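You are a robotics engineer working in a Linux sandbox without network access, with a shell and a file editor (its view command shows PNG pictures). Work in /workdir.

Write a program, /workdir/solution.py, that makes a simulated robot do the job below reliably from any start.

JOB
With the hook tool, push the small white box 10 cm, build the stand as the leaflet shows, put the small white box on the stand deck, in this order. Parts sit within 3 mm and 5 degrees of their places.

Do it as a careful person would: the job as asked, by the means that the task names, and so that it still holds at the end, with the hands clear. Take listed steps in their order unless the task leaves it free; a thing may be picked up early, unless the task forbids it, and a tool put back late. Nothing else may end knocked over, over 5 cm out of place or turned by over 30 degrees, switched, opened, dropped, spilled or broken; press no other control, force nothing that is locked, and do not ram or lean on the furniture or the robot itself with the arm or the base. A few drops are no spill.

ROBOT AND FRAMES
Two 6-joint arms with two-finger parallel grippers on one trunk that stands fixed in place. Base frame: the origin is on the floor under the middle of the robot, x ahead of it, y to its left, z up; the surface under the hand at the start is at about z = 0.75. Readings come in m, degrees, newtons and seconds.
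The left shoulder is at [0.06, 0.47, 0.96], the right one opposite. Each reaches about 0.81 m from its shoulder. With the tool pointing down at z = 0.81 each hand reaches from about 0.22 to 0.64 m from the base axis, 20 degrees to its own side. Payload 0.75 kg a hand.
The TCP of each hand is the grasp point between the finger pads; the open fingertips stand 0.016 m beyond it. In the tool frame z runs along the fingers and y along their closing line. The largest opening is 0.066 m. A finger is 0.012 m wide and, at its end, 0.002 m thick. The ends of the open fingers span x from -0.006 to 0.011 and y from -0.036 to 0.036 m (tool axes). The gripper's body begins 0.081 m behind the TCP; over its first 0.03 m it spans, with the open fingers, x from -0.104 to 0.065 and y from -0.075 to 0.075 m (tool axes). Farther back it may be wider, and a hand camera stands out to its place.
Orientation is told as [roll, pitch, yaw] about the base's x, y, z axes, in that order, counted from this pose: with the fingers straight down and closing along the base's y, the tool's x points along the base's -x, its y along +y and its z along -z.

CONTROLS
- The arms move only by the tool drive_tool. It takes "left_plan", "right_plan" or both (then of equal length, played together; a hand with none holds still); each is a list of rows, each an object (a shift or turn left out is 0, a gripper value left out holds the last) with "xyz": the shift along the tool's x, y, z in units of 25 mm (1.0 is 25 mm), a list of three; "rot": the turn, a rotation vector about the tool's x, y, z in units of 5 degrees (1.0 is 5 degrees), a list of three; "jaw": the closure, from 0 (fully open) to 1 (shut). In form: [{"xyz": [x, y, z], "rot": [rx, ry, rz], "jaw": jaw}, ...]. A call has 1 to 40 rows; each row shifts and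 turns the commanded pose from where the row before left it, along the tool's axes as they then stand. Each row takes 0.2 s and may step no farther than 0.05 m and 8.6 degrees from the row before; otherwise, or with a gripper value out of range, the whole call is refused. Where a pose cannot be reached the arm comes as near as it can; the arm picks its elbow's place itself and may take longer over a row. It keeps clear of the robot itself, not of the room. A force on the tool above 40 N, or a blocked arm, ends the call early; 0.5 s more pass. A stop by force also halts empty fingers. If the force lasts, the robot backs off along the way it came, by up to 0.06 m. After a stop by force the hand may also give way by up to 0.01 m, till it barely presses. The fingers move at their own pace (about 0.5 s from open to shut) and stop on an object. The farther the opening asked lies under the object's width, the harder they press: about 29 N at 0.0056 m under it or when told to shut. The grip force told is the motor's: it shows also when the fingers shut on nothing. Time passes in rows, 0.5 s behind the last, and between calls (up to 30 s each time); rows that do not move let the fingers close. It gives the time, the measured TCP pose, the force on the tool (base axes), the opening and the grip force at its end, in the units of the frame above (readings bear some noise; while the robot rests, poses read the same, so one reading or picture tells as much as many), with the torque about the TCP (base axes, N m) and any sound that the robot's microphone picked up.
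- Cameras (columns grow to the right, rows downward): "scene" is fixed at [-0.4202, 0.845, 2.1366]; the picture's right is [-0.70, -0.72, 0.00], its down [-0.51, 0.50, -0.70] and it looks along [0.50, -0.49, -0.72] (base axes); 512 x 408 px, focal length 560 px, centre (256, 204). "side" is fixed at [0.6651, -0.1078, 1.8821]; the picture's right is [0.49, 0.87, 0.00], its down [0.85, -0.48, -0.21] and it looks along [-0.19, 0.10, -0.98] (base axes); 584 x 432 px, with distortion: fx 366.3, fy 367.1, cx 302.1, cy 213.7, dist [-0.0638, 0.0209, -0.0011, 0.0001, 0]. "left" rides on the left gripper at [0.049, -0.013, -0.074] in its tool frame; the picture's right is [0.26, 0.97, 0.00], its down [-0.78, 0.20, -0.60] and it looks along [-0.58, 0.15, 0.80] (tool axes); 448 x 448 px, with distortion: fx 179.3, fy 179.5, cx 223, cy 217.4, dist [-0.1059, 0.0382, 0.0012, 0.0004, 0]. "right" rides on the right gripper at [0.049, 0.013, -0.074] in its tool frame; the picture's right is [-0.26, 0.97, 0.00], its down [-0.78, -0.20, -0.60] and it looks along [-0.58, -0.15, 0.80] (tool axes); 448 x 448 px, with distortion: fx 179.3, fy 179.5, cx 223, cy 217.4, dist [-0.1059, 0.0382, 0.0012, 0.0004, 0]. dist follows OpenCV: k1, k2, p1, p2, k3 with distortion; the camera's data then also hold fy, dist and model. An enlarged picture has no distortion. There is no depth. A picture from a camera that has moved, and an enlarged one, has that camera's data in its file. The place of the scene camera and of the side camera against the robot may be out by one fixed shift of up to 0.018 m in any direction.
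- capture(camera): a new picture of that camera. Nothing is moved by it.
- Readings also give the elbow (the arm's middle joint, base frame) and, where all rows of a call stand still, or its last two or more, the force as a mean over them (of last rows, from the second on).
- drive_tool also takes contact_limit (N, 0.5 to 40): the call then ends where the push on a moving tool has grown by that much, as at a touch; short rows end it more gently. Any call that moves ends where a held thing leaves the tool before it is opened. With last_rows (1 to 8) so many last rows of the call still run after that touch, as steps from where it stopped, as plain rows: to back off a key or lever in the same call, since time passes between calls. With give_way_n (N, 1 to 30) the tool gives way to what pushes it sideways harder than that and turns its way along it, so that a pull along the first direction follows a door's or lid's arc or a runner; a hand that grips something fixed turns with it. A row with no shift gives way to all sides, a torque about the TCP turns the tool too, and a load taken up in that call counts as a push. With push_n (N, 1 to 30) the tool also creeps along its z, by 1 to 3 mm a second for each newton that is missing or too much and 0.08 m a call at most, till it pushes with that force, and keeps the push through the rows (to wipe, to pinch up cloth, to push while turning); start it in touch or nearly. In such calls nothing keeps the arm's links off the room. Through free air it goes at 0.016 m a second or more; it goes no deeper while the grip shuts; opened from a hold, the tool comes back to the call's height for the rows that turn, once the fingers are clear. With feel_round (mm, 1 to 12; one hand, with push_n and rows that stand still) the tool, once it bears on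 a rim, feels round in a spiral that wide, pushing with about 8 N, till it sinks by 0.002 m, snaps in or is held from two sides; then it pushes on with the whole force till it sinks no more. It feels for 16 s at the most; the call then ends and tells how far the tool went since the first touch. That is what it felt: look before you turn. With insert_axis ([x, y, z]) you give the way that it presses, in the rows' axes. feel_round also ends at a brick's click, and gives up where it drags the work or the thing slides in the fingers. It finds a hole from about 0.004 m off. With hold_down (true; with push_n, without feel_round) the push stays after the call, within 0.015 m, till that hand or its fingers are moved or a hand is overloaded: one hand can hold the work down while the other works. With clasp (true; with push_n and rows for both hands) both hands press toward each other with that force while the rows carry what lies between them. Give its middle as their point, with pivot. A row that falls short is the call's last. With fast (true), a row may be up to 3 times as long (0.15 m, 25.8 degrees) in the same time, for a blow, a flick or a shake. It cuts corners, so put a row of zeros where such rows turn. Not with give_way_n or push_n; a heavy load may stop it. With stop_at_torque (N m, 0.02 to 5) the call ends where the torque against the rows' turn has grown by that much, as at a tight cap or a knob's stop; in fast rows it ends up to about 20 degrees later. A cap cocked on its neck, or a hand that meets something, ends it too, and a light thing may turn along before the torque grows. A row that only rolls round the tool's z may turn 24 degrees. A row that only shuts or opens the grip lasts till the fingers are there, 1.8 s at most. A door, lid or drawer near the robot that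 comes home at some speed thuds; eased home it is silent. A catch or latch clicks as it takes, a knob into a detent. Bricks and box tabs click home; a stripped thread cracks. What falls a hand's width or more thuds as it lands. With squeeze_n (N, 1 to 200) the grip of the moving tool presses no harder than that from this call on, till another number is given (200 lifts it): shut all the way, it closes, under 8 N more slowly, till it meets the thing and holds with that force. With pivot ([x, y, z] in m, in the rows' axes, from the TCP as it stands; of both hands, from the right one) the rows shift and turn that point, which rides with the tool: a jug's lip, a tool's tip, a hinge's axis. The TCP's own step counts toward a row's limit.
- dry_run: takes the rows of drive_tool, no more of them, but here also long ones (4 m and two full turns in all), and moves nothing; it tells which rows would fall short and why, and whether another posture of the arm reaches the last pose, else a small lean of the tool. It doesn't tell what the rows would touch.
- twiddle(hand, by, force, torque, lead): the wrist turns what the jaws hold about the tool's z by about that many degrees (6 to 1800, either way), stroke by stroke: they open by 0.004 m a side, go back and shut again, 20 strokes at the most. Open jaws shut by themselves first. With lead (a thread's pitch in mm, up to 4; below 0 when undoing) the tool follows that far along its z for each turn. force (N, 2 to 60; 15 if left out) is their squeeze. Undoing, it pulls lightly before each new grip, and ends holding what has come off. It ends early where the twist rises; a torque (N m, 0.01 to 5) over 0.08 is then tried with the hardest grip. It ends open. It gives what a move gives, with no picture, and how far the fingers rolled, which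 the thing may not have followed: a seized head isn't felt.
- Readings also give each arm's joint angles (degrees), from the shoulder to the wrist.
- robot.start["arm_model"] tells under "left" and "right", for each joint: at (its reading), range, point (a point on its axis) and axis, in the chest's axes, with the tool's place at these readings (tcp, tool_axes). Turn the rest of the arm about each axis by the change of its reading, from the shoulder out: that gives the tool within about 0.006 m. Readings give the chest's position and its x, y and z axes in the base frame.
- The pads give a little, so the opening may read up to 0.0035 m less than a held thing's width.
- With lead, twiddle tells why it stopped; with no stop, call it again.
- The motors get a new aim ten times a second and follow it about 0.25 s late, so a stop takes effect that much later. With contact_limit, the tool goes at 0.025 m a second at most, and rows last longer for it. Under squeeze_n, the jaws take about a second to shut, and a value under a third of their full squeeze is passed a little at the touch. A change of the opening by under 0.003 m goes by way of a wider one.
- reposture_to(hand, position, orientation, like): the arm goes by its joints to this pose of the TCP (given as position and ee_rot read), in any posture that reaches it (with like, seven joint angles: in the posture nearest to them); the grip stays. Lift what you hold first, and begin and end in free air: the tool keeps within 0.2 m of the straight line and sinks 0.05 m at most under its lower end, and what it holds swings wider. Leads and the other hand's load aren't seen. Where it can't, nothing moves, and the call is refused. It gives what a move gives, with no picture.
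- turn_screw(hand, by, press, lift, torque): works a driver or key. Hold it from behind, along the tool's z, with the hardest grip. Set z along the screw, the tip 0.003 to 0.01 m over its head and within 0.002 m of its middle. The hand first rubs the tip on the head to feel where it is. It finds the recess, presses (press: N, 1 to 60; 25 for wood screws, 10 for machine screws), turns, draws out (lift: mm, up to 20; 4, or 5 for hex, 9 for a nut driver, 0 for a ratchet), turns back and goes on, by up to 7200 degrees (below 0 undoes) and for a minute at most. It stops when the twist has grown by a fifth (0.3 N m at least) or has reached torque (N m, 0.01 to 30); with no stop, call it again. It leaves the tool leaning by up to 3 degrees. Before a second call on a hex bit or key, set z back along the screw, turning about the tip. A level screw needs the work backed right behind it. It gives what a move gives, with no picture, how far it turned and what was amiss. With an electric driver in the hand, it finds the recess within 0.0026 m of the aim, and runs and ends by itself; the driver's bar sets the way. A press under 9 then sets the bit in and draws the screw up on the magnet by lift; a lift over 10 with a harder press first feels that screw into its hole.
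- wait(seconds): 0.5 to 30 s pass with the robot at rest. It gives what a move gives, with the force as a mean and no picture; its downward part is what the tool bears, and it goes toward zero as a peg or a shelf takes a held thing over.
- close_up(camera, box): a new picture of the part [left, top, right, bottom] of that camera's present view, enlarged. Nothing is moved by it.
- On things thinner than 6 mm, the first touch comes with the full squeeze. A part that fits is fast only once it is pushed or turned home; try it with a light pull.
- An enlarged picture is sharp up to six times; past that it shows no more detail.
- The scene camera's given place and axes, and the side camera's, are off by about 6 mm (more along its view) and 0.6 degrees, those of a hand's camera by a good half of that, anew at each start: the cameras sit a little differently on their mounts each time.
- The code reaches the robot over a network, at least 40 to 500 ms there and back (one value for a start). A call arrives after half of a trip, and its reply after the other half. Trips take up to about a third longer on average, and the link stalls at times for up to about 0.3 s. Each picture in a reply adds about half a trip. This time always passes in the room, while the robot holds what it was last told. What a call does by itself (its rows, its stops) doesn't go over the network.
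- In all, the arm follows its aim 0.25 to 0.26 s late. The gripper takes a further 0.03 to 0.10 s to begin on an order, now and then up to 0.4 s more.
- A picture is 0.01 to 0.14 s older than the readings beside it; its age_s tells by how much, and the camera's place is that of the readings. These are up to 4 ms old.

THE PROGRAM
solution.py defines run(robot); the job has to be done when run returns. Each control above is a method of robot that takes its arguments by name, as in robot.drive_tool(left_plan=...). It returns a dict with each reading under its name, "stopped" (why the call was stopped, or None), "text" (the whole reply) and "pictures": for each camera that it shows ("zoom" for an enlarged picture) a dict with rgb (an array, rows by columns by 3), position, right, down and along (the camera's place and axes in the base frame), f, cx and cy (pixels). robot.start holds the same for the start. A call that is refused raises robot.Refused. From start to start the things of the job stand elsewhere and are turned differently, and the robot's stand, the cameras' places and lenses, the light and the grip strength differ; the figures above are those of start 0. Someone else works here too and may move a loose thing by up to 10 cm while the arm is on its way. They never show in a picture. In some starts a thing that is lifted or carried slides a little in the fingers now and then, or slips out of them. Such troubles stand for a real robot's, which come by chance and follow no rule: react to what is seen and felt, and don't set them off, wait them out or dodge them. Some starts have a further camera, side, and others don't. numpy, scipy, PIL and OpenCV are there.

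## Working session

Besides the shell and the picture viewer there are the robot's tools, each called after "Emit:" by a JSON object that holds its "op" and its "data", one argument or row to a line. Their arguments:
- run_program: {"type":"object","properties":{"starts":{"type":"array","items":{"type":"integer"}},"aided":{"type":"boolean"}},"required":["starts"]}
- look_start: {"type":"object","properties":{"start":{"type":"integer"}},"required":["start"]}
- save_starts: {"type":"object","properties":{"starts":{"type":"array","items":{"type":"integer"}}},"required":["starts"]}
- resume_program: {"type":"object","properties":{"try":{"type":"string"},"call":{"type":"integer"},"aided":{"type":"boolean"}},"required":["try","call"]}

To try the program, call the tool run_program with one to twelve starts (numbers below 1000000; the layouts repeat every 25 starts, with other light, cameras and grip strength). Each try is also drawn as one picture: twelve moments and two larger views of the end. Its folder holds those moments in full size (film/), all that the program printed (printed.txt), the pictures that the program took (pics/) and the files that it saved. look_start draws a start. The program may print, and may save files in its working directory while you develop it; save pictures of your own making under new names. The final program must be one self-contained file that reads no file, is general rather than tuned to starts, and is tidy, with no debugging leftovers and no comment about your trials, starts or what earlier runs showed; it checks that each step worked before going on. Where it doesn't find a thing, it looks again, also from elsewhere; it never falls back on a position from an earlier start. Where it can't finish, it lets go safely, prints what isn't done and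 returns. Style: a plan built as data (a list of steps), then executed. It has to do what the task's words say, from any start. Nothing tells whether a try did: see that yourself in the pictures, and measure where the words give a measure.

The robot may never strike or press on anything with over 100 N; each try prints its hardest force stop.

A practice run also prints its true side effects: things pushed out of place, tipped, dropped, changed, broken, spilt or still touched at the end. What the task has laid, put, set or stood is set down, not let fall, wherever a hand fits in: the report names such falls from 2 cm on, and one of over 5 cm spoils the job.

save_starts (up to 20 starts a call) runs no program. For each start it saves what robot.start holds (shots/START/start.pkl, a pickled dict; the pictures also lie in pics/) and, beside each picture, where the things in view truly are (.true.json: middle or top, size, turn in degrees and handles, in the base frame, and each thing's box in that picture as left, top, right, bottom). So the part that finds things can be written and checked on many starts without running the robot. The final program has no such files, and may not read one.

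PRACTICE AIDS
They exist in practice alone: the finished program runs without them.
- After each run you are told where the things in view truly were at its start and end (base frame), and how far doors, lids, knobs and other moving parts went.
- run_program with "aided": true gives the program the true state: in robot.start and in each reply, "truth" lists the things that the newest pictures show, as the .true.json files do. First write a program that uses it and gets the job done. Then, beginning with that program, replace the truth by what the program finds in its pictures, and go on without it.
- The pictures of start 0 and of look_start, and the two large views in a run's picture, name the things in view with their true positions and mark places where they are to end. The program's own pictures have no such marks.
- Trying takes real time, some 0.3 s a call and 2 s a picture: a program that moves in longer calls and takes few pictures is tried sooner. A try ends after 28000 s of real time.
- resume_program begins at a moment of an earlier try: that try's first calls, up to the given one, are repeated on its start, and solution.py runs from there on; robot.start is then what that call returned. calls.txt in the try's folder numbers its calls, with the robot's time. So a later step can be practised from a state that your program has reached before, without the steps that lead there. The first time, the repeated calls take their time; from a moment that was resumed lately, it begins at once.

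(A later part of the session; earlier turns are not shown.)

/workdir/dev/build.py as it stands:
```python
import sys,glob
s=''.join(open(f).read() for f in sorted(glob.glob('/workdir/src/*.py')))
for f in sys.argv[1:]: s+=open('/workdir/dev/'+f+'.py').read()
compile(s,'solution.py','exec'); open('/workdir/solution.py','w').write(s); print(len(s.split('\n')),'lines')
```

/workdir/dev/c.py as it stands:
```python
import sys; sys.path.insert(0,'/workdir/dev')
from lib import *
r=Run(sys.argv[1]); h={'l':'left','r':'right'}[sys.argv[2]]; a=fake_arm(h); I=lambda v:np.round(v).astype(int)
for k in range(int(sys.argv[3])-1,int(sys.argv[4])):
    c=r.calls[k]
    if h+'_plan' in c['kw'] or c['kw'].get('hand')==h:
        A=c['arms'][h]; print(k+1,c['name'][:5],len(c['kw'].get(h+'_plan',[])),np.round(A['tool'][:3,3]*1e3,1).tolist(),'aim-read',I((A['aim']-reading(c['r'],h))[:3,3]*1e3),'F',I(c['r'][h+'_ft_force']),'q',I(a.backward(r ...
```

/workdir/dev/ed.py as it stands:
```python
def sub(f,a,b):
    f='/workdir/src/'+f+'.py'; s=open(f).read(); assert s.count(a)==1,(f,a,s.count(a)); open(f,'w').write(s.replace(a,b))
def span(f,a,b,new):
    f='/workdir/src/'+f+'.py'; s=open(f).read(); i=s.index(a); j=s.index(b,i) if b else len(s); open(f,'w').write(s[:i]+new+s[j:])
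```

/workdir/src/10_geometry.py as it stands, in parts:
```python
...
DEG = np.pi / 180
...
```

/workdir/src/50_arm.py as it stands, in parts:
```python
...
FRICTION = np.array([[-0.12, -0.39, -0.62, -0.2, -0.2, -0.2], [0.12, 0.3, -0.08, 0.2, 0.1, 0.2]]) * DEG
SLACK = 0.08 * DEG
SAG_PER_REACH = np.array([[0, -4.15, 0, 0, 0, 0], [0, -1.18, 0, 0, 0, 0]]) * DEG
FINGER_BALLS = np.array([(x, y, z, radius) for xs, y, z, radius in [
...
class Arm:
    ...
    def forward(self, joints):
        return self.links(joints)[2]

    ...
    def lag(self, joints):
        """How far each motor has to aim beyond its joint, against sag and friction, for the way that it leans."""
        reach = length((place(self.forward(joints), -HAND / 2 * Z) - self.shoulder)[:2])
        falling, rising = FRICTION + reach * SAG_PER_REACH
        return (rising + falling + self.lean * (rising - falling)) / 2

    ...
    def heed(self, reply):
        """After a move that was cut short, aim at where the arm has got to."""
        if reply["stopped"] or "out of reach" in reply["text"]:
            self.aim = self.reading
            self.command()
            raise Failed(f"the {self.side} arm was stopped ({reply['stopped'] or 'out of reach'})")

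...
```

```bash
cd /workdir; python dev/c.py 032_start25 l 222 246; python dev/c.py 032_start45 l 220 240;  python dev/c.py 032_start34 l 194 202
```

```text
222 drive 30 [464.8, -41.1, 845.9] aim-read [ 3 -6 16] F [-20  25  -2] q [-49  52  53  -9  48  12] w38.9
229 drive 15 [476.0, -61.2, 845.5] aim-read [ 2 -5 17] F [-24  30  -2] q [-50  60  37  -8  56  11] w38.9
230 repos 0 [475.4, -62.2, 843.9] aim-read [ 5 -6 46] F [-11  12  -2] q [-50  60  37  -8  56  11] w38.9
231 repos 0 [473.9, -60.4, 834.8] aim-read [ 1 -2  9] F [ 4 -4  2] q [-50  60  37  -9  56  11] w38.9
232 drive 11 [471.4, -57.3, 834.5] aim-read [ 2 -2 66] F [-7  9 -1] q [-50  60  38  -8  56  11] w38.9
233 repos 0 [470.0, -55.7, 826.8] aim-read [ 1 -2  8] F [ 6 -6  4] q [-50  61  38  -8  57  11] w38.9
234 drive 10 [471.6, -58.5, 836.1] aim-read [ 2 -1 64] F [-1  2  0] q [-50  60  38  -9  56  11] w38.9
235 repos 0 [470.6, -57.3, 827.3] aim-read [ 1 -1  9] F [ 5 -6  3] q [-50  61  37  -9  57  11] w38.9
236 drive 10 [471.5, -57.5, 840.7] aim-read [ 2 -2 60] F [-12  15  -1] q [-50  59  38  -8  57  11] w38.9
237 repos 0 [470.5, -55.7, 831.6] aim-read [ 1 -2  9] F [ 3 -4  2] q [-50  60  38  -8  57  11] w38.9
238 drive 9 [469.6, -55.6, 852.5] aim-read [ 4 -4 48] F [-9 12 -1] q [-50  58  38  -8  58  11] w38.9
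239 repos 0 [468.4, -53.8, 842.7] aim-read [ 1 -2 10] F [0 0 2] q [-50  59  38  -8  58  11] w38.9
240 drive 39 [471.8, -46.0, 842.1] aim-read [-36 491 209] F [-23  28  -2] q [-49  58  39  -8  58  11] w38.9
241 repos 0 [470.2, -44.4, 831.6] aim-read [ 2 -2 11] F [-1  2  1] q [-49  59  39  -8  59  11] w38.9
242 drive 38 [476.6, -38.4, 847.9] aim-read [-41 484 203] F [-24  26  -3] q [-48  57  41  -8  58  11] w38.9
243 repos 0 [474.4, -37.7, 838.5] aim-read [ 2 -1 10] F [ 3 -4  4] q [-48  57  41  -8  58  11] w38.9
244 drive 36 [438.7, 443.9, 1038.5] aim-read [-3  1 14] F [16 -2  2] q [ -1 -11 109  -7  57   9] w38.9
245 repos 0 [438.3, 443.9, 1038.2] aim-read [-2  1 15] F [ 9 -1 -4] q [ -1 -11 109  -8  57   9] w38.9
246 drive 40 [577.0, 232.6, 894.4] aim-read [  7  -7 -78] F [ 7 -2  4] q [-28  47  49   9  80 -79] w38.9
220 drive 5 [546.1, 478.9, 819.1] aim-read [6 1 8] F [-17  -1   1] q [ 1 29 97 -2 40  0] w39.1
221 drive 10 [545.5, 479.5, 885.3] aim-read [ 8  0 31] F [ -1   2 -12] q [ 1 23 92 -2 51  0] w39.1
223 drive 32 [668.0, 255.5, 813.5] aim-read [ 4 -1  8] F [-6  3  4] q [-26  64  34  19  68 -57] w39.3
224 repos 0 [667.9, 255.5, 812.5] aim-read [ 4 -1  9] F [-11   6   3] q [-26  64  34  19  68 -57] w39.3
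226 drive 10 [666.0, 255.2, 808.7] aim-read [ 7 -3 21] F [-31  15   0] q [-26  64  35  19  67 -58] w39.3
227 repos 0 [663.7, 255.6, 801.6] aim-read [2 0 7] F [-10   5   3] q [-26  64  35  19  67 -57] w39.3
228 drive 10 [663.8, 255.6, 800.6] aim-read [ 9 -4 29] F [-17   8  -2] q [-26  64  36  19  66 -58] w39.3
229 repos 0 [662.0, 256.0, 794.3] aim-read [2 0 6] F [ 9 -4  6] q [-26  64  36  19  66 -58] w39.3
230 drive 9 [662.9, 255.0, 800.3] aim-read [10 -3 29] F [-32  16   0] q [-26  64  37  20  66 -58] w39.3
231 repos 0 [661.2, 254.9, 794.5] aim-read [2 0 6] F [11 -6  5] q [-26  64  37  20  65 -59] w39.3
232 drive 9 [663.7, 254.9, 803.4] aim-read [10 -3 26] F [-32  16   2] q [-26  62  39  21  64 -59] w39.3
233 repos 0 [661.3, 255.4, 795.1] aim-read [ 2 -1  8] F [ 7 -4  3] q [-26  63  39  20  64 -59] w39.3
234 drive 11 [658.6, 256.5, 815.1] aim-read [10 -5 47] F [ -4   2 -10] q [-26  62  38  20  67 -58] w39.3
235 drive 7 [658.2, 256.4, 806.9] aim-read [14 -4 40] F [-30  15   0] q [-26  61  40  21  65 -59] w39.3
236 repos 0 [656.1, 257.1, 798.9] aim-read [ 2 -1  8] F [ 3 -2  2] q [-26  62  40  21  65 -60] w39.3
237 drive 6 [663.7, 257.3, 802.4] aim-read [ 9 -5 44] F [ 33 -16 -10] q [-27  59  47  27  57 -65] w39.3
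238 repos 0 [663.2, 257.5, 802.4] aim-read [ 9 -5 44] F [ 33 -17  -9] q [-27  59  47  27  57 -65] w39.3
240 drive 5 [663.4, 257.4, 791.2] aim-read [ 8 -2 13] F [-27  12   4] q [-27  60  46  25  57 -64] w39.3
194 repos 0 [630.4, 62.0, 839.4] aim-read [ 1 -4 12] F [ 7 -4  4] q [-29  63  37 -27  50 -66] w39.2
196 repos 0 [631.3, 60.8, 842.9] aim-read [ 6 -6 49] F [ 9 -4 -9] q [-29  63  36 -27  51 -67] w39.2
198 drive 31 [629.0, 63.6, 840.9] aim-read [-70  68  38] F [-28  16  -1] q [-29  62  38 -27  51 -66] w39.2
199 repos 0 [627.7, 65.3, 832.6] aim-read [ 1 -2  8] F [0 0 2] q [-29  63  38 -26  51 -66] w39.2
200 drive 30 [552.4, 136.2, 844.3] aim-read [ 7 -1 33] F [ 19 -10 -10] q [-27  38  84 -44  33 -43] w39.2
202 drive 12 [540.3, 149.2, 844.5] aim-read [ 6 -2 31] F [18 -9 -9] q [-26  35  89 -48  32 -38] w39.2
```

```bash
cd /workdir/dev; cat > /tmp/e.py <<'E'
from ed import *
sub('50_arm','''        """After a move that was cut short, aim at where the arm has got to."""
        if reply["stopped"] or "out of reach" in reply["text"]:
            self.aim = self.reading
''','''        """After a move that was cut short, aim so that the arm sinks no farther."""
        if reply["stopped"] or "out of reach" in reply["text"]:
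            self.lean = SINKING
            self.aim = self.forward(self.joints - self.offsets + self.lag(self.joints))
''')
sub('50_arm','''SLACK = 0.08 * DEG
''','''SLACK, SINKING = 0.08 * DEG, np.array([0, 1, 1, 0, 0, 0])
''')
E
PYTHONPATH=. python /tmp/e.py; cd ..; cat dev/tail.py; python dev/build.py tail full; cp -r src bak/src_033
```

```text
# ---- development logging
import pickle as _pk, time as _time, base64 as _b64, traceback as _tb
np.set_printoptions(linewidth=200,suppress=True,formatter={'float':lambda v:'%.1f'%v})
LOG={'calls':[],'pics':[],'fits':[],'states':{}}; B=[None]; TR={}
_call=Link.call
def _truth(r):
    for t in r.get('truth') or []:
        if 'centre' in t:
            if t['name']=='stand leg':
                L=TR.setdefault('legs',[]); L[:]=[l for l in L if length(np.array(l['centre'])-t['centre'])>.02]+[t]
            else: TR[t['name']]=t
def call(self,control,**kw):
    r=_call(self,control,**kw); _truth(r)
    e=dict(name=control,kw=kw,r={k:v for k,v in r.items() if k!='pictures'})
    if B[0]: e['arms']={a.side:dict(aim=a.aim,rising=a.lean,offsets=a.offsets,tool=a.tool) for a in B[0].arms}
    LOG['calls'].append(e)
    if r.get('stopped'): print('  STOP',len(LOG['calls']),r['stopped'])
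    for l in r['text'].split('\n'):
        if any(w in l.lower() for w in('sound','heard','click','thud','out of reach','went')): print('  TEXT',len(LOG['calls']),l[:200])
    return r
Link.call=call
_picture=Arm.picture
def picture(self,points):
    p=_picture(self,points); p.index=len(LOG['pics'])
    LOG['pics'].append(dict(n=len(LOG['calls']),side=self.side,camera=p.camera,f=p.focus,c=p.middle+.5,tool=self.tool,opening=self.opening,points=np.mean(points,0),truth=self.link.readings.get('truth')))
    return p
Arm.picture=picture
_fit=fit
def fit(shape,guess,doubt,pictures,*a,**k):
    r=_fit(shape,guess,doubt,pictures,*a,**k)
    name=next((t.name for t in B[0].things if t.shape is shape),'?')
    LOG['fits'].append(dict(name=name,pics=[p.index for p in pictures],guess=guess,pose=r.pose,quality=r.quality))
    return r
_init=Bench.__init__
def init(self,robot):
    _init(self,robot); B[0]=self; _truth(robot.start); LOG['start']={k:v for k,v in robot.start.items() if k!='pictures'}
Bench.__init__=init
def N(): return len(LOG['calls'])
def show(T): return '%s %s'%(T[:3,3]*1e3,Rotation.from_matrix(T[:3,:3]).as_euler('xyz',True))
def save_log(): _pk.dump(LOG,open('log.pkl','wb')); print('calls',N(),'pics',len(LOG['pics']),'clock',B[0].link.readings['clock'],'cpu %.0f'%_time.process_time())
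2165 lines
```

Emit:
{"op": "run_program", "data": {
  "starts": [180,181,182,183,184,185,186,187,188,189,190,195]
}}

```text
start 180: the program ran to its end; ended at 1435 s after 678 calls; force stops 0; side effects: none; picture: runs/033_start180/film.png
truly, at the start (base frame, m): hook tool middle [0.707, 0.226, 0.771], turned -79.0 degrees; small white box middle [0.705, 0.349, 0.784], turned -74.0 degrees; stand base middle [0.423, 0.144, 0.764], turned -25.0 degrees; stand deck middle [0.439, -0.194, 0.773], turned -1.0 degrees; stand leg middle [0.44, 0.449, 0.794], turned -100.0 degrees; stand leg middle [0.423, 0.346, 0.794], turned -100.0 degrees; stand leg middle [0.331, 0.467, 0.794], turned -100.0 degrees; stand leg middle [0.314, 0.364, 0.794], turned -100.0 degrees; red marker post middle [0.298, -0.288, 0.787], turned -92.0 degrees; green marker post middle [0.382, -0.36, 0.78], turned 157.0 degrees; blue marker post middle [0.326, -0.431, 0.774], turned 93.0 degrees; stand deck top [0.439, -0.199, 0.766], turned -1.0 degrees; leg tray middle [0.377, 0.406, 0.76], turned -100.0 degrees; deck tray middle [0.371, -0.35, 0.758], turned -92.0 degrees
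truly, at the end (base frame, m): hook tool middle [0.707, 0.224, 0.771], turned -79.0 degrees; small white box middle [0.304, 0.013, 0.875], turned 28.0 degrees; stand base middle [0.307, 0.011, 0.764], turned 28.0 degrees; stand deck middle [0.307, 0.01, 0.849], turned -152.0 degrees; stand leg middle [0.243, 0.019, 0.802], turned -86.0 degrees; stand leg middle [0.334, 0.069, 0.802], turned 154.0 degrees; stand leg middle [0.279, -0.048, 0.802], turned 124.0 degrees; stand leg middle [0.37, 0.002, 0.802], turned 79.0 degrees; red marker post middle [0.396, 0.001, 0.874], turned 177.0 degrees; green marker post middle [0.265, -0.069, 0.868], turned -69.0 degrees; blue marker post middle [0.218, 0.019, 0.862], turned 33.0 degrees; stand deck top [0.305, 0.014, 0.841], turned -152.0 degrees; leg tray middle [0.377, 0.406, 0.76], turned -100.0 degrees; deck tray middle [0.371, -0.35, 0.758], turned -92.0 degrees; table scale tare button middle [0.444, 0.62, 0.769], slid to -0.0 (shut 0.0, open 0.002); table scale middle [0.53, 0.675, 0.759], turned -90.0 degrees
truly, parts that move: table scale tare button slides from 0 (shut) to 2 (open) mm: -0 at the start, -0 to -0 on the way, -0 at the end; test lamp switch turns from -7 (shut) to 7 (open) degrees: 7 at the start, 7 to 7 on the way, 7 at the end
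183 pushed 106.5
678 Done.
678 calls 678 pics 162 clock 1434.9 cpu 258

start 181: the program ran to its end; ended at 1193 s after 609 calls; force stops 0; side effects: none; picture: runs/033_start181/film.png
truly, at the start (base frame, m): hook tool middle [0.713, 0.219, 0.771], turned -80.0 degrees; small white box middle [0.701, 0.252, 0.784], turned -82.0 degrees; stand base middle [0.466, 0.172, 0.764], turned -95.0 degrees; stand deck middle [0.537, -0.329, 0.779], turned 41.0 degrees; stand leg middle [0.466, 0.494, 0.794], turned -84.0 degrees; stand leg middle [0.476, 0.391, 0.794], turned -84.0 degrees; stand leg middle [0.356, 0.483, 0.794], turned -84.0 degrees; stand leg middle [0.367, 0.379, 0.794], turned -84.0 degrees; red marker post middle [0.33, -0.309, 0.787], turned -77.0 degrees; green marker post middle [0.43, -0.164, 0.776], turned -69.0 degrees; blue marker post middle [0.34, -0.167, 0.77], turned -62.0 degrees; stand deck top [0.538, -0.333, 0.771], turned 41.0 degrees; leg tray middle [0.416, 0.437, 0.76], turned -84.0 degrees; deck tray middle [0.417, -0.351, 0.758], turned -77.0 degrees; table scale tare button middle [0.494, 0.62, 0.769], slid to -0.0 (shut 0.0, open 0.002)
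truly, at the end (base frame, m): hook tool middle [0.714, 0.219, 0.771], turned -79.0 degrees; small white box middle [0.352, 0.011, 0.875], turned -3.0 degrees; stand base middle [0.344, 0.014, 0.764], turned -93.0 degrees; stand deck middle [0.344, 0.013, 0.849], turned 87.0 degrees; stand leg middle [0.303, -0.036, 0.802], turned -162.0 degrees; stand leg middle [0.309, 0.068, 0.802], turned -147.0 degrees; stand leg middle [0.385, 0.064, 0.802], turned 141.0 degrees; stand leg middle [0.379, -0.04, 0.802], turned 107.0 degrees; red marker post middle [0.29, -0.058, 0.874], turned -124.0 degrees; green marker post middle [0.297, 0.09, 0.868], turned -88.0 degrees; blue marker post middle [0.397, 0.085, 0.862], turned -165.0 degrees; stand deck top [0.348, 0.013, 0.841], turned 87.0 degrees; leg tray middle [0.417, 0.436, 0.76], turned -84.0 degrees; deck tray middle [0.417, -0.351, 0.758], turned -77.0 degrees; table scale tare button middle [0.494, 0.62, 0.769], slid to -0.0 (shut 0.0, open 0.002)
truly, parts that move: table scale tare button slides from 0 (shut) to 2 (open) mm: -0 at the start, -0 to -0 on the way, -0 at the end; test lamp switch turns from -7 (shut) to 7 (open) degrees: 7 at the start, 7 to 7 on the way, 7 at the end
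166 pushed 106.4
609 Done.
609 calls 609 pics 145 clock 1193.1 cpu 230

start 182: the program ran to its end; ended at 1342 s after 667 calls; force stops 0; side effects: none; picture: runs/033_start182/film.png
truly, at the start (base frame, m): hook tool middle [0.66, 0.228, 0.771], turned -90.0 degrees; small white box middle [0.734, 0.319, 0.784], turned -80.0 degrees; stand base middle [0.47, -0.002, 0.764], turned -88.0 degrees; stand deck middle [0.393, -0.416, 0.78], turned -60.0 degrees; stand leg middle [0.435, 0.469, 0.794], turned -81.0 degrees; stand leg middle [0.451, 0.367, 0.794], turned -81.0 degrees; stand leg middle [0.326, 0.453, 0.794], turned -81.0 degrees; stand leg middle [0.342, 0.35, 0.794], turned -81.0 degrees; red marker post middle [0.304, -0.272, 0.787], turned -94.0 degrees; green marker post middle [0.316, -0.097, 0.776], turned -11.0 degrees; blue marker post middle [0.243, -0.135, 0.77], turned 6.0 degrees; stand deck top [0.389, -0.418, 0.772], turned -60.0 degrees; leg tray middle [0.388, 0.41, 0.76], turned -81.0 degrees; deck tray middle [0.375, -0.336, 0.758], turned -94.0 degrees
truly, at the end (base frame, m): hook tool middle [0.661, 0.23, 0.771], turned -89.0 degrees; small white box middle [0.33, 0.029, 0.875], turned -64.0 degrees; stand base middle [0.325, 0.028, 0.764], turned -63.0 degrees; stand deck middle [0.325, 0.028, 0.849], turned 117.0 degrees; stand leg middle [0.383, -0.002, 0.802], turned -41.0 degrees; stand leg middle [0.336, 0.091, 0.802], turned -174.0 degrees; stand leg middle [0.315, -0.036, 0.802], turned -9.0 degrees; stand leg middle [0.268, 0.057, 0.802], turned 140.0 degrees; red marker post middle [0.314, -0.06, 0.874], turned -142.0 degrees; green marker post middle [0.247, 0.072, 0.868], turned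 -93.0 degrees; blue marker post middle [0.336, 0.117, 0.862], turned -73.0 degrees; stand deck top [0.328, 0.03, 0.841], turned 117.0 degrees; leg tray middle [0.387, 0.41, 0.76], turned -82.0 degrees; deck tray middle [0.375, -0.337, 0.758], turned -94.0 degrees; table scale tare button middle [0.444, 0.62, 0.769], slid to -0.0 (shut 0.0, open 0.002); table scale middle [0.53, 0.675, 0.759], turned -90.0 degrees
truly, parts that move: table scale tare button slides from 0 (shut) to 2 (open) mm: -0 at the start, -0 to -0 on the way, -0 at the end
169 pushed 107.7
667 Done.
667 calls 667 pics 153 clock 1341.8 cpu 224

start 183: the program ran to its end; ended at 1488 s after 699 calls; force stops 0; side effects: none; picture: runs/033_start183/film.png
truly, at the start (base frame, m): hook tool middle [0.715, 0.298, 0.771], turned -77.0 degrees; small white box middle [0.702, 0.343, 0.784], turned -124.0 degrees; stand base middle [0.465, -0.026, 0.764], turned -104.0 degrees; stand deck middle [0.452, -0.275, 0.78], turned -6.0 degrees; stand leg middle [0.417, 0.486, 0.794], turned -92.0 degrees; stand leg middle [0.413, 0.383, 0.794], turned -92.0 degrees; stand leg middle [0.307, 0.49, 0.794], turned -92.0 degrees; stand leg middle [0.303, 0.386, 0.794], turned -92.0 degrees; red marker post middle [0.288, -0.306, 0.787], turned -89.0 degrees; green marker post middle [0.319, -0.331, 0.78], turned 170.0 degrees; blue marker post middle [0.388, -0.159, 0.77], turned -32.0 degrees; stand deck top [0.452, -0.28, 0.772], turned -6.0 degrees; deck tray middle [0.363, -0.365, 0.758], turned -89.0 degrees; leg tray middle [0.36, 0.436, 0.76], turned -92.0 degrees
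truly, at the end (base frame, m): hook tool middle [0.717, 0.296, 0.771], turned -77.0 degrees; small white box middle [0.34, -0.01, 0.875], turned -127.0 degrees; stand base middle [0.336, -0.004, 0.764], turned -127.0 degrees; stand deck middle [0.336, -0.004, 0.849], turned 53.0 degrees; stand leg middle [0.398, 0.015, 0.802], turned 95.0 degrees; stand leg middle [0.275, -0.023, 0.802], turned -160.0 degrees; stand leg middle [0.337, 0.06, 0.802], turned 120.0 degrees; stand leg middle [0.336, -0.068, 0.802], turned 125.0 degrees; red marker post middle [0.252, -0.034, 0.874], turned 173.0 degrees; green marker post middle [0.341, 0.085, 0.868], turned -48.0 degrees; blue marker post middle [0.421, 0.025, 0.862], turned -86.0 degrees; stand deck top [0.339, -0.007, 0.841], turned 53.0 degrees; leg tray middle [0.36, 0.436, 0.76], turned -92.0 degrees; deck tray middle [0.363, -0.365, 0.758], turned -89.0 degrees; table scale tare button middle [0.444, 0.62, 0.769], slid to -0.0 (shut 0.0, open 0.002); table scale middle [0.53, 0.675, 0.759], turned -90.0 degrees
truly, parts that move: table scale tare button slides from 0 (shut) to 2 (open) mm: -0 at the start, -0 to -0 on the way, -0 at the end
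177 pushed 102.4
699 Done.
699 calls 699 pics 161 clock 1488.3 cpu 223

start 184: the program ran to its end; ended at 1600 s after 652 calls; force stops 0; side effects: none; picture: runs/033_start184/film.png
truly, at the start (base frame, m): hook tool middle [0.7, 0.157, 0.771], turned -78.0 degrees; small white box middle [0.728, 0.272, 0.784], turned -59.0 degrees; stand base middle [0.426, 0.01, 0.764], turned -169.0 degrees; stand deck middle [0.507, -0.403, 0.777], turned 135.0 degrees; stand leg middle [0.445, 0.368, 0.794], turned -98.0 degrees; stand leg middle [0.43, 0.265, 0.794], turned -98.0 degrees; stand leg middle [0.336, 0.384, 0.794], turned -98.0 degrees; stand leg middle [0.321, 0.281, 0.794], turned -98.0 degrees; red marker post middle [0.292, -0.345, 0.787], turned -94.0 degrees; green marker post middle [0.248, -0.137, 0.776], turned 126.0 degrees; blue marker post middle [0.34, -0.168, 0.77], turned 169.0 degrees; stand deck top [0.509, -0.4, 0.769], turned 135.0 degrees; leg tray middle [0.383, 0.324, 0.76], turned -98.0 degrees; table scale tare button middle [0.444, 0.52, 0.769], slid to -0.0 (shut 0.0, open 0.002)
truly, at the end (base frame, m): hook tool middle [0.7, 0.157, 0.771], turned -78.0 degrees; small white box middle [0.332, -0.005, 0.875], turned 160.0 degrees; stand base middle [0.328, -0.006, 0.764], turned 160.0 degrees; stand deck middle [0.328, -0.007, 0.849], turned 160.0 degrees; stand leg middle [0.266, -0.024, 0.802], turned -148.0 degrees; stand leg middle [0.291, 0.047, 0.802], turned -119.0 degrees; stand leg middle [0.364, -0.059, 0.802], turned 105.0 degrees; stand leg middle [0.389, 0.012, 0.802], turned 18.0 degrees; red marker post middle [0.38, -0.079, 0.874], turned 151.0 degrees; green marker post middle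 [0.241, -0.028, 0.868], turned 61.0 degrees; blue marker post middle [0.275, 0.066, 0.862], turned 102.0 degrees; stand deck top [0.329, -0.003, 0.841], turned 160.0 degrees; deck tray middle [0.362, -0.41, 0.758], turned -94.0 degrees; table scale tare button middle [0.444, 0.52, 0.769], slid to -0.0 (shut 0.0, open 0.002); leg tray middle [0.383, 0.324, 0.76], turned -98.0 degrees; table scale middle [0.53, 0.575, 0.759], turned -90.0 degrees
truly, parts that move: table scale tare button slides from 0 (shut) to 2 (open) mm: -0 at the start, -0 to -0 on the way, -0 at the end
169 pushed 108.0
171 Trying to lay the hook down: the left arm has no free way.
172 Trying to lay the hook down: the left arm has no free way.
652 Done.
652 calls 652 pics 150 clock 1599.8 cpu 208

start 185: the program ran to its end; ended at 1277 s after 681 calls; force stops 0; side effects: none; picture: runs/033_start185/film.png
truly, at the start (base frame, m): hook tool middle [0.709, 0.22, 0.771], turned -81.0 degrees; small white box middle [0.75, 0.354, 0.784], turned -115.0 degrees; stand base middle [0.437, -0.012, 0.764], turned 146.0 degrees; stand deck middle [0.452, -0.279, 0.781], turned 9.0 degrees; stand leg middle [0.428, 0.48, 0.794], turned -80.0 degrees; stand leg middle [0.446, 0.377, 0.794], turned -80.0 degrees; stand leg middle [0.319, 0.461, 0.794], turned -80.0 degrees; stand leg middle [0.337, 0.359, 0.794], turned -80.0 degrees; red marker post middle [0.284, -0.3, 0.787], turned -82.0 degrees; green marker post middle [0.31, -0.164, 0.776], turned 156.0 degrees; blue marker post middle [0.389, -0.154, 0.77], turned -59.0 degrees; stand deck top [0.452, -0.283, 0.773], turned 9.0 degrees; leg tray middle [0.382, 0.419, 0.76], turned -80.0 degrees; deck tray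 middle [0.366, -0.349, 0.758], turned -82.0 degrees; box stand leaflet middle [0.732, -0.256, 0.883], turned -93.0 degrees
truly, at the end (base frame, m): hook tool middle [0.711, 0.221, 0.771], turned -81.0 degrees; small white box middle [0.35, -0.009, 0.875], turned 147.0 degrees; stand base middle [0.346, -0.01, 0.764], turned 144.0 degrees; stand deck middle [0.346, -0.01, 0.849], turned 144.0 degrees; stand leg middle [0.366, -0.071, 0.802], turned -28.0 degrees; stand leg middle [0.326, 0.052, 0.802], turned -175.0 degrees; stand leg middle [0.41, -0.009, 0.802], turned -49.0 degrees; stand leg middle [0.282, -0.01, 0.802], turned 34.0 degrees; red marker post middle [0.377, -0.094, 0.874], turned 151.0 degrees; green marker post middle [0.257, -0.008, 0.868], turned 106.0 degrees; blue marker post middle [0.315, 0.073, 0.862], turned -135.0 degrees; stand deck top [0.349, -0.007, 0.841], turned 144.0 degrees; leg tray middle [0.381, 0.419, 0.76], turned -81.0 degrees; deck tray middle [0.366, -0.349, 0.758], turned -82.0 degrees; table scale tare button middle [0.444, 0.62, 0.769], slid to -0.0 (shut 0.0, open 0.002); table scale middle [0.53, 0.675, 0.759], turned -90.0 degrees
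truly, parts that move: table scale tare button slides from 0 (shut) to 2 (open) mm: -0 at the start, -0 to -0 on the way, -0 at the end
172 pushed 108.9
681 Done.
681 calls 681 pics 153 clock 1277.1 cpu 202

start 186: the program ran to its end; ended at 1418 s after 602 calls; force stops 0; side effects: none; picture: runs/033_start186/film.png
truly, at the start (base frame, m): hook tool middle [0.72, 0.246, 0.771], turned -77.0 degrees; small white box middle [0.406, 0.204, 0.784], turned -106.0 degrees; stand base middle [0.42, -0.005, 0.764], turned -78.0 degrees; stand deck middle [0.514, -0.379, 0.777], turned -29.0 degrees; stand leg middle [0.433, 0.463, 0.794], turned -87.0 degrees; stand leg middle [0.439, 0.359, 0.794], turned -87.0 degrees; stand leg middle [0.323, 0.456, 0.794], turned -87.0 degrees; stand leg middle [0.329, 0.352, 0.794], turned -87.0 degrees; red marker post middle [0.285, -0.31, 0.787], turned -84.0 degrees; green marker post middle [0.376, -0.244, 0.776], turned -7.0 degrees; blue marker post middle [0.376, -0.186, 0.77], turned 165.0 degrees; stand deck top [0.511, -0.382, 0.769], turned -29.0 degrees; leg tray middle [0.381, 0.408, 0.76], turned -87.0 degrees; deck tray middle [0.367, -0.361, 0.758], turned -84.0 degrees
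truly, at the end (base frame, m): hook tool middle [0.72, 0.246, 0.771], turned -76.0 degrees; small white box middle [0.353, 0.024, 0.875], turned 31.0 degrees; stand base middle [0.349, 0.022, 0.764], turned -59.0 degrees; stand deck middle [0.349, 0.021, 0.849], turned 121.0 degrees; stand leg middle [0.355, 0.086, 0.802], turned 174.0 degrees; stand leg middle [0.29, 0.047, 0.802], turned -132.0 degrees; stand leg middle [0.343, -0.043, 0.802], turned 108.0 degrees; stand leg middle [0.408, -0.004, 0.802], turned -3.0 degrees; red marker post middle [0.344, -0.068, 0.874], turned 156.0 degrees; green marker post middle [0.268, 0.059, 0.868], turned 127.0 degrees; blue marker post middle [0.354, 0.11, 0.862], turned 61.0 degrees; stand deck top [0.352, 0.023, 0.841], turned 121.0 degrees; leg tray middle [0.381, 0.408, 0.76], turned -87.0 degrees; deck tray middle [0.367, -0.361, 0.758], turned -84.0 degrees; table scale tare button middle [0.444, 0.62, 0.769], slid to -0.0 (shut 0.0, open 0.002); table scale middle [0.53, 0.675, 0.759], turned -90.0 degrees
truly, parts that move: table scale tare button slides from 0 (shut) to 2 (open) mm: -0 at the start, -0 to -0 on the way, -0 at the end; test lamp switch turns from -7 (shut) to 7 (open) degrees: 7 at the start, 7 to 7 on the way, 7 at the end
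183 pushed 103.0
602 Done.
602 calls 602 pics 145 clock 1418.1 cpu 198

start 187: the program ran to its end; ended at 1451 s after 682 calls; force stops 0; side effects: none; picture: runs/033_start187/film.png
truly, at the start (base frame, m): hook tool middle [0.718, 0.279, 0.771], turned -85.0 degrees; small white box middle [0.691, 0.42, 0.784], turned -83.0 degrees; stand base middle [0.42, -0.045, 0.764], turned 124.0 degrees; stand deck middle [0.428, -0.239, 0.78], turned -167.0 degrees; stand leg middle [0.445, 0.458, 0.794], turned -100.0 degrees; stand leg middle [0.427, 0.356, 0.794], turned -100.0 degrees; stand leg middle [0.337, 0.478, 0.794], turned -100.0 degrees; stand leg middle [0.318, 0.376, 0.794], turned -100.0 degrees; red marker post middle [0.29, -0.27, 0.787], turned -90.0 degrees; green marker post middle [0.303, -0.36, 0.78], turned -100.0 degrees; blue marker post middle [0.277, -0.197, 0.758], turned 140.0 degrees; stand deck top [0.427, -0.236, 0.771], turned -167.0 degrees; leg tray middle [0.382, 0.417, 0.76], turned -100.0 degrees; deck tray middle [0.365, -0.33, 0.758], turned -90.0 degrees; table scale tare button middle [0.444, 0.62, 0.769], slid to -0.0 (shut 0.0, open 0.002)
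truly, at the end (base frame, m): hook tool middle [0.718, 0.28, 0.771], turned -85.0 degrees; small white box middle [0.326, 0.002, 0.875], turned -150.0 degrees; stand base middle [0.322, -0.001, 0.764], turned 121.0 degrees; stand deck middle [0.322, 0.0, 0.849], turned 121.0 degrees; stand leg middle [0.316, -0.065, 0.802], turned 70.0 degrees; stand leg middle [0.381, -0.026, 0.802], turned -24.0 degrees; stand leg middle [0.263, 0.025, 0.802], turned 95.0 degrees; stand leg middle [0.328, 0.064, 0.802], turned 110.0 degrees; red marker post middle [0.317, -0.089, 0.874], turned -149.0 degrees; green marker post middle [0.241, 0.038, 0.868], turned -159.0 degrees; blue marker post middle [0.328, 0.089, 0.862], turned -159.0 degrees; leg tray middle [0.382, 0.417, 0.76], turned -100.0 degrees; deck tray middle [0.365, -0.33, 0.758], turned -90.0 degrees; table scale tare button middle [0.444, 0.62, 0.769], slid to -0.0 (shut 0.0, open 0.002); table scale middle [0.53, 0.675, 0.759], turned -90.0 degrees
truly, parts that move: table scale tare button slides from 0 (shut) to 2 (open) mm: -0 at the start, -0 to -0 on the way, -0 at the end; test lamp switch turns from -7 (shut) to 7 (open) degrees: 7 at the start, 7 to 7 on the way, 7 at the end
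153 Trying to push the box with the hook: the hook has swivelled in the fingers.
176 pushed 107.4
247 Trying to draw the base within reach: the blue post can't be brought to its place as it is held.
248 Trying to draw the base within reach: the blue post can't be brought to its place as it is held.
682 Done.
682 calls 682 pics 151 clock 1451.3 cpu 239

start 188: the program ran to its end; ended at 1345 s after 687 calls; force stops 0; side effects: none; picture: runs/033_start188/film.png
truly, at the start (base frame, m): hook tool middle [0.722, 0.256, 0.771], turned -84.0 degrees; small white box middle [0.73, 0.286, 0.784], turned -72.0 degrees; stand base middle [0.414, -0.014, 0.764], turned -5.0 degrees; stand deck middle [0.506, -0.271, 0.777], turned -134.0 degrees; stand leg middle [0.415, 0.485, 0.794], turned -91.0 degrees; stand leg middle [0.413, 0.381, 0.794], turned -91.0 degrees; stand leg middle [0.305, 0.487, 0.794], turned -91.0 degrees; stand leg middle [0.303, 0.383, 0.794], turned -91.0 degrees; red marker post middle [0.292, -0.249, 0.787], turned -93.0 degrees; green marker post middle [0.363, -0.263, 0.78], turned 42.0 degrees; blue marker post middle [0.275, -0.443, 0.77], turned 51.0 degrees; stand deck top [0.502, -0.268, 0.769], turned -134.0 degrees; deck tray middle [0.364, -0.313, 0.758], turned -93.0 degrees; leg tray middle [0.359, 0.434, 0.76], turned -91.0 degrees
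truly, at the end (base frame, m): hook tool middle [0.722, 0.257, 0.771], turned -83.0 degrees; small white box middle [0.353, -0.005, 0.875], turned -118.0 degrees; stand base middle [0.348, -0.005, 0.764], turned -28.0 degrees; stand deck middle [0.348, -0.006, 0.849], turned 152.0 degrees; stand leg middle [0.32, 0.053, 0.802], turned -73.0 degrees; stand leg middle [0.284, -0.014, 0.802], turned -74.0 degrees; stand leg middle [0.376, -0.063, 0.802], turned 106.0 degrees; stand leg middle [0.412, 0.004, 0.802], turned 107.0 degrees; red marker post middle [0.39, -0.085, 0.874], turned 59.0 degrees; green marker post middle [0.26, -0.015, 0.868], turned -75.0 degrees; blue marker post middle [0.307, 0.073, 0.862], turned -127.0 degrees; stand deck top [0.35, -0.002, 0.841], turned 152.0 degrees; leg tray middle [0.359, 0.434, 0.76], turned -91.0 degrees; deck tray middle [0.364, -0.313, 0.758], turned -93.0 degrees; table scale tare button middle [0.444, 0.62, 0.769], slid to -0.0 (shut 0.0, open 0.002); table scale middle [0.53, 0.675, 0.759], turned -90.0 degrees
truly, parts that move: table scale tare button slides from 0 (shut) to 2 (open) mm: -0 at the start, -0 to -0 on the way, -0 at the end; test lamp switch turns from -7 (shut) to 7 (open) degrees: 7 at the start, 7 to 7 on the way, 7 at the end
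191 pushed 102.2
249 Trying to draw the base within reach: the base isn't seen where it was.
687 Done.
687 calls 687 pics 162 clock 1344.7 cpu 240

start 189: the program ran to its end; ended at 1369 s after 701 calls; force stops 0; side effects: none; picture: runs/033_start189/film.png
truly, at the start (base frame, m): hook tool middle [0.695, 0.256, 0.771], turned -78.0 degrees; small white box middle [0.754, 0.389, 0.784], turned -69.0 degrees; stand base middle [0.404, -0.093, 0.764], turned 33.0 degrees; stand deck middle [0.456, -0.304, 0.782], turned 143.0 degrees; stand leg middle [0.426, 0.473, 0.794], turned -84.0 degrees; stand leg middle [0.437, 0.37, 0.794], turned -84.0 degrees; stand leg middle [0.316, 0.462, 0.794], turned -84.0 degrees; stand leg middle [0.327, 0.358, 0.794], turned -84.0 degrees; red marker post middle [0.318, -0.26, 0.787], turned -96.0 degrees; green marker post middle [0.21, -0.074, 0.776], turned 40.0 degrees; blue marker post middle [0.236, -0.358, 0.77], turned -46.0 degrees; stand deck top [0.459, -0.3, 0.774], turned 143.0 degrees; deck tray middle [0.386, -0.327, 0.758], turned -96.0 degrees; leg tray middle [0.376, 0.416, 0.76], turned -84.0 degrees; box stand leaflet middle [0.699, -0.246, 0.883], turned -97.0 degrees
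truly, at the end (base frame, m): hook tool middle [0.694, 0.256, 0.771], turned -78.0 degrees; small white box middle [0.33, -0.01, 0.875], turned 179.0 degrees; stand base middle [0.329, -0.013, 0.764], turned 0.0 degrees; stand deck middle [0.33, -0.013, 0.849], turned 179.0 degrees; stand leg middle [0.277, -0.05, 0.802], turned 124.0 degrees; stand leg middle [0.381, -0.051, 0.802], turned 110.0 degrees; stand leg middle [0.382, 0.025, 0.802], turned 154.0 degrees; stand leg middle [0.278, 0.026, 0.802], turned 124.0 degrees; red marker post middle [0.403, -0.064, 0.874], turned 7.0 degrees; green marker post middle [0.255, -0.062, 0.868], turned -21.0 degrees; blue marker post middle [0.257, 0.038, 0.862], turned -107.0 degrees; stand deck top [0.33, -0.009, 0.841], turned 179.0 degrees; leg tray middle [0.376, 0.416, 0.76], turned -84.0 degrees; deck tray middle [0.386, -0.327, 0.758], turned -96.0 degrees; table scale tare button middle [0.444, 0.62, 0.769], slid to -0.0 (shut 0.0, open 0.002); table scale middle [0.53, 0.675, 0.759], turned -90.0 degrees
truly, parts that move: table scale tare button slides from 0 (shut) to 2 (open) mm: -0 at the start, -0 to -0 on the way, -0 at the end
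181 pushed 104.7
701 Done.
701 calls 701 pics 164 clock 1368.8 cpu 247

start 190: the program ran to its end; ended at 1355 s after 720 calls; force stops 0; side effects: none; picture: runs/033_start190/film.png
truly, at the start (base frame, m): hook tool middle [0.711, 0.318, 0.771], turned -75.0 degrees; small white box middle [0.761, 0.348, 0.784], turned -96.0 degrees; stand base middle [0.438, 0.177, 0.764], turned -8.0 degrees; stand deck middle [0.469, -0.206, 0.78], turned -148.0 degrees; stand leg middle [0.435, 0.479, 0.794], turned -98.0 degrees; stand leg middle [0.42, 0.376, 0.794], turned -98.0 degrees; stand leg middle [0.326, 0.494, 0.794], turned -98.0 degrees; stand leg middle [0.311, 0.391, 0.794], turned -98.0 degrees; red marker post middle [0.289, -0.268, 0.787], turned -80.0 degrees; green marker post middle [0.369, -0.029, 0.776], turned 82.0 degrees; blue marker post middle [0.236, -0.063, 0.77], turned -149.0 degrees; stand deck top [0.466, -0.202, 0.772], turned -148.0 degrees; leg tray middle [0.373, 0.435, 0.76], turned -98.0 degrees; deck tray middle [0.374, -0.314, 0.758], turned -80.0 degrees; box stand leaflet middle [0.73, -0.208, 0.883], turned -83.0 degrees
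truly, at the end (base frame, m): hook tool middle [0.712, 0.318, 0.771], turned -75.0 degrees; small white box middle [0.29, 0.043, 0.875], turned 13.0 degrees; stand base middle [0.291, 0.04, 0.764], turned 13.0 degrees; stand deck middle [0.291, 0.039, 0.849], turned -168.0 degrees; stand leg middle [0.248, -0.008, 0.802], turned 138.0 degrees; stand leg middle [0.35, 0.014, 0.802], turned -87.0 degrees; stand leg middle [0.232, 0.066, 0.802], turned 19.0 degrees; stand leg middle [0.333, 0.088, 0.802], turned 123.0 degrees; red marker post middle [0.374, 0.007, 0.874], turned -174.0 degrees; green marker post middle [0.229, -0.025, 0.868], turned 80.0 degrees; blue marker post middle [0.208, 0.072, 0.862], turned 58.0 degrees; stand deck top [0.29, 0.043, 0.841], turned -168.0 degrees; leg tray middle [0.373, 0.435, 0.76], turned -98.0 degrees; deck tray middle [0.374, -0.314, 0.758], turned -80.0 degrees; table scale tare button middle [0.444, 0.67, 0.769], slid to -0.0 (shut 0.0, open 0.002); table scale middle [0.53, 0.725, 0.759], turned -90.0 degrees
truly, parts that move: table scale tare button slides from 0 (shut) to 2 (open) mm: -0 at the start, -0 to -0 on the way, -0 at the end; test lamp switch turns from -7 (shut) to 7 (open) degrees: 7 at the start, 7 to 7 on the way, 7 at the end
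186 pushed 106.7
720 Done.
720 calls 720 pics 163 clock 1355.1 cpu 240

start 195: the program ran to its end; ended at 1478 s after 668 calls; force stops 0; side effects: none; picture: runs/033_start195/film.png
truly, at the start (base frame, m): hook tool middle [0.751, 0.241, 0.771], turned -83.0 degrees; small white box middle [0.745, 0.339, 0.784], turned -74.0 degrees; stand base middle [0.506, 0.026, 0.764], turned -5.0 degrees; stand deck middle [0.475, -0.464, 0.779], turned 94.0 degrees; stand leg middle [0.479, 0.405, 0.794], turned -97.0 degrees; stand leg middle [0.467, 0.301, 0.794], turned -97.0 degrees; stand leg middle [0.37, 0.417, 0.794], turned -97.0 degrees; stand leg middle [0.358, 0.314, 0.794], turned -97.0 degrees; red marker post middle [0.339, -0.308, 0.787], turned -88.0 degrees; green marker post middle [0.361, -0.207, 0.776], turned -30.0 degrees; blue marker post middle [0.27, -0.517, 0.77], turned 106.0 degrees; stand deck top [0.479, -0.463, 0.771], turned 94.0 degrees; leg tray middle [0.419, 0.359, 0.76], turned -97.0 degrees; deck tray middle [0.417, -0.364, 0.758], turned -88.0 degrees; table scale tare button middle [0.494, 0.57, 0.769], slid to -0.0 (shut 0.0, open 0.002)
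truly, at the end (base frame, m): hook tool middle [0.75, 0.242, 0.771], turned -83.0 degrees; small white box middle [0.337, -0.001, 0.875], turned -63.0 degrees; stand base middle [0.338, -0.004, 0.764], turned 26.0 degrees; stand deck middle [0.339, -0.004, 0.849], turned -154.0 degrees; stand leg middle [0.402, -0.015, 0.802], turned 154.0 degrees; stand leg middle [0.275, 0.007, 0.802], turned -144.0 degrees; stand leg middle [0.368, 0.053, 0.802], turned 139.0 degrees; stand leg middle [0.308, -0.061, 0.802], turned 109.0 degrees; red marker post middle [0.427, -0.016, 0.874], turned 180.0 degrees; green marker post middle [0.295, -0.082, 0.868], turned -64.0 degrees; blue marker post middle [0.25, 0.008, 0.862], turned 56.0 degrees; stand deck top [0.337, -0.001, 0.841], turned -154.0 degrees; leg tray middle [0.418, 0.359, 0.76], turned -97.0 degrees; deck tray middle [0.417, -0.365, 0.758], turned -87.0 degrees; table scale tare button middle [0.494, 0.57, 0.769], slid to -0.0 (shut 0.0, open 0.002); table scale middle [0.58, 0.625, 0.759], turned -90.0 degrees
truly, parts that move: table scale tare button slides from 0 (shut) to 2 (open) mm: -0 at the start, -0 to -0 on the way, -0 at the end; test lamp switch turns from -7 (shut) to 7 (open) degrees: 7 at the start, 7 to 7 on the way, 7 at the end
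189 pushed 107.3
668 Done.
668 calls 668 pics 157 clock 1477.8 cpu 235
```

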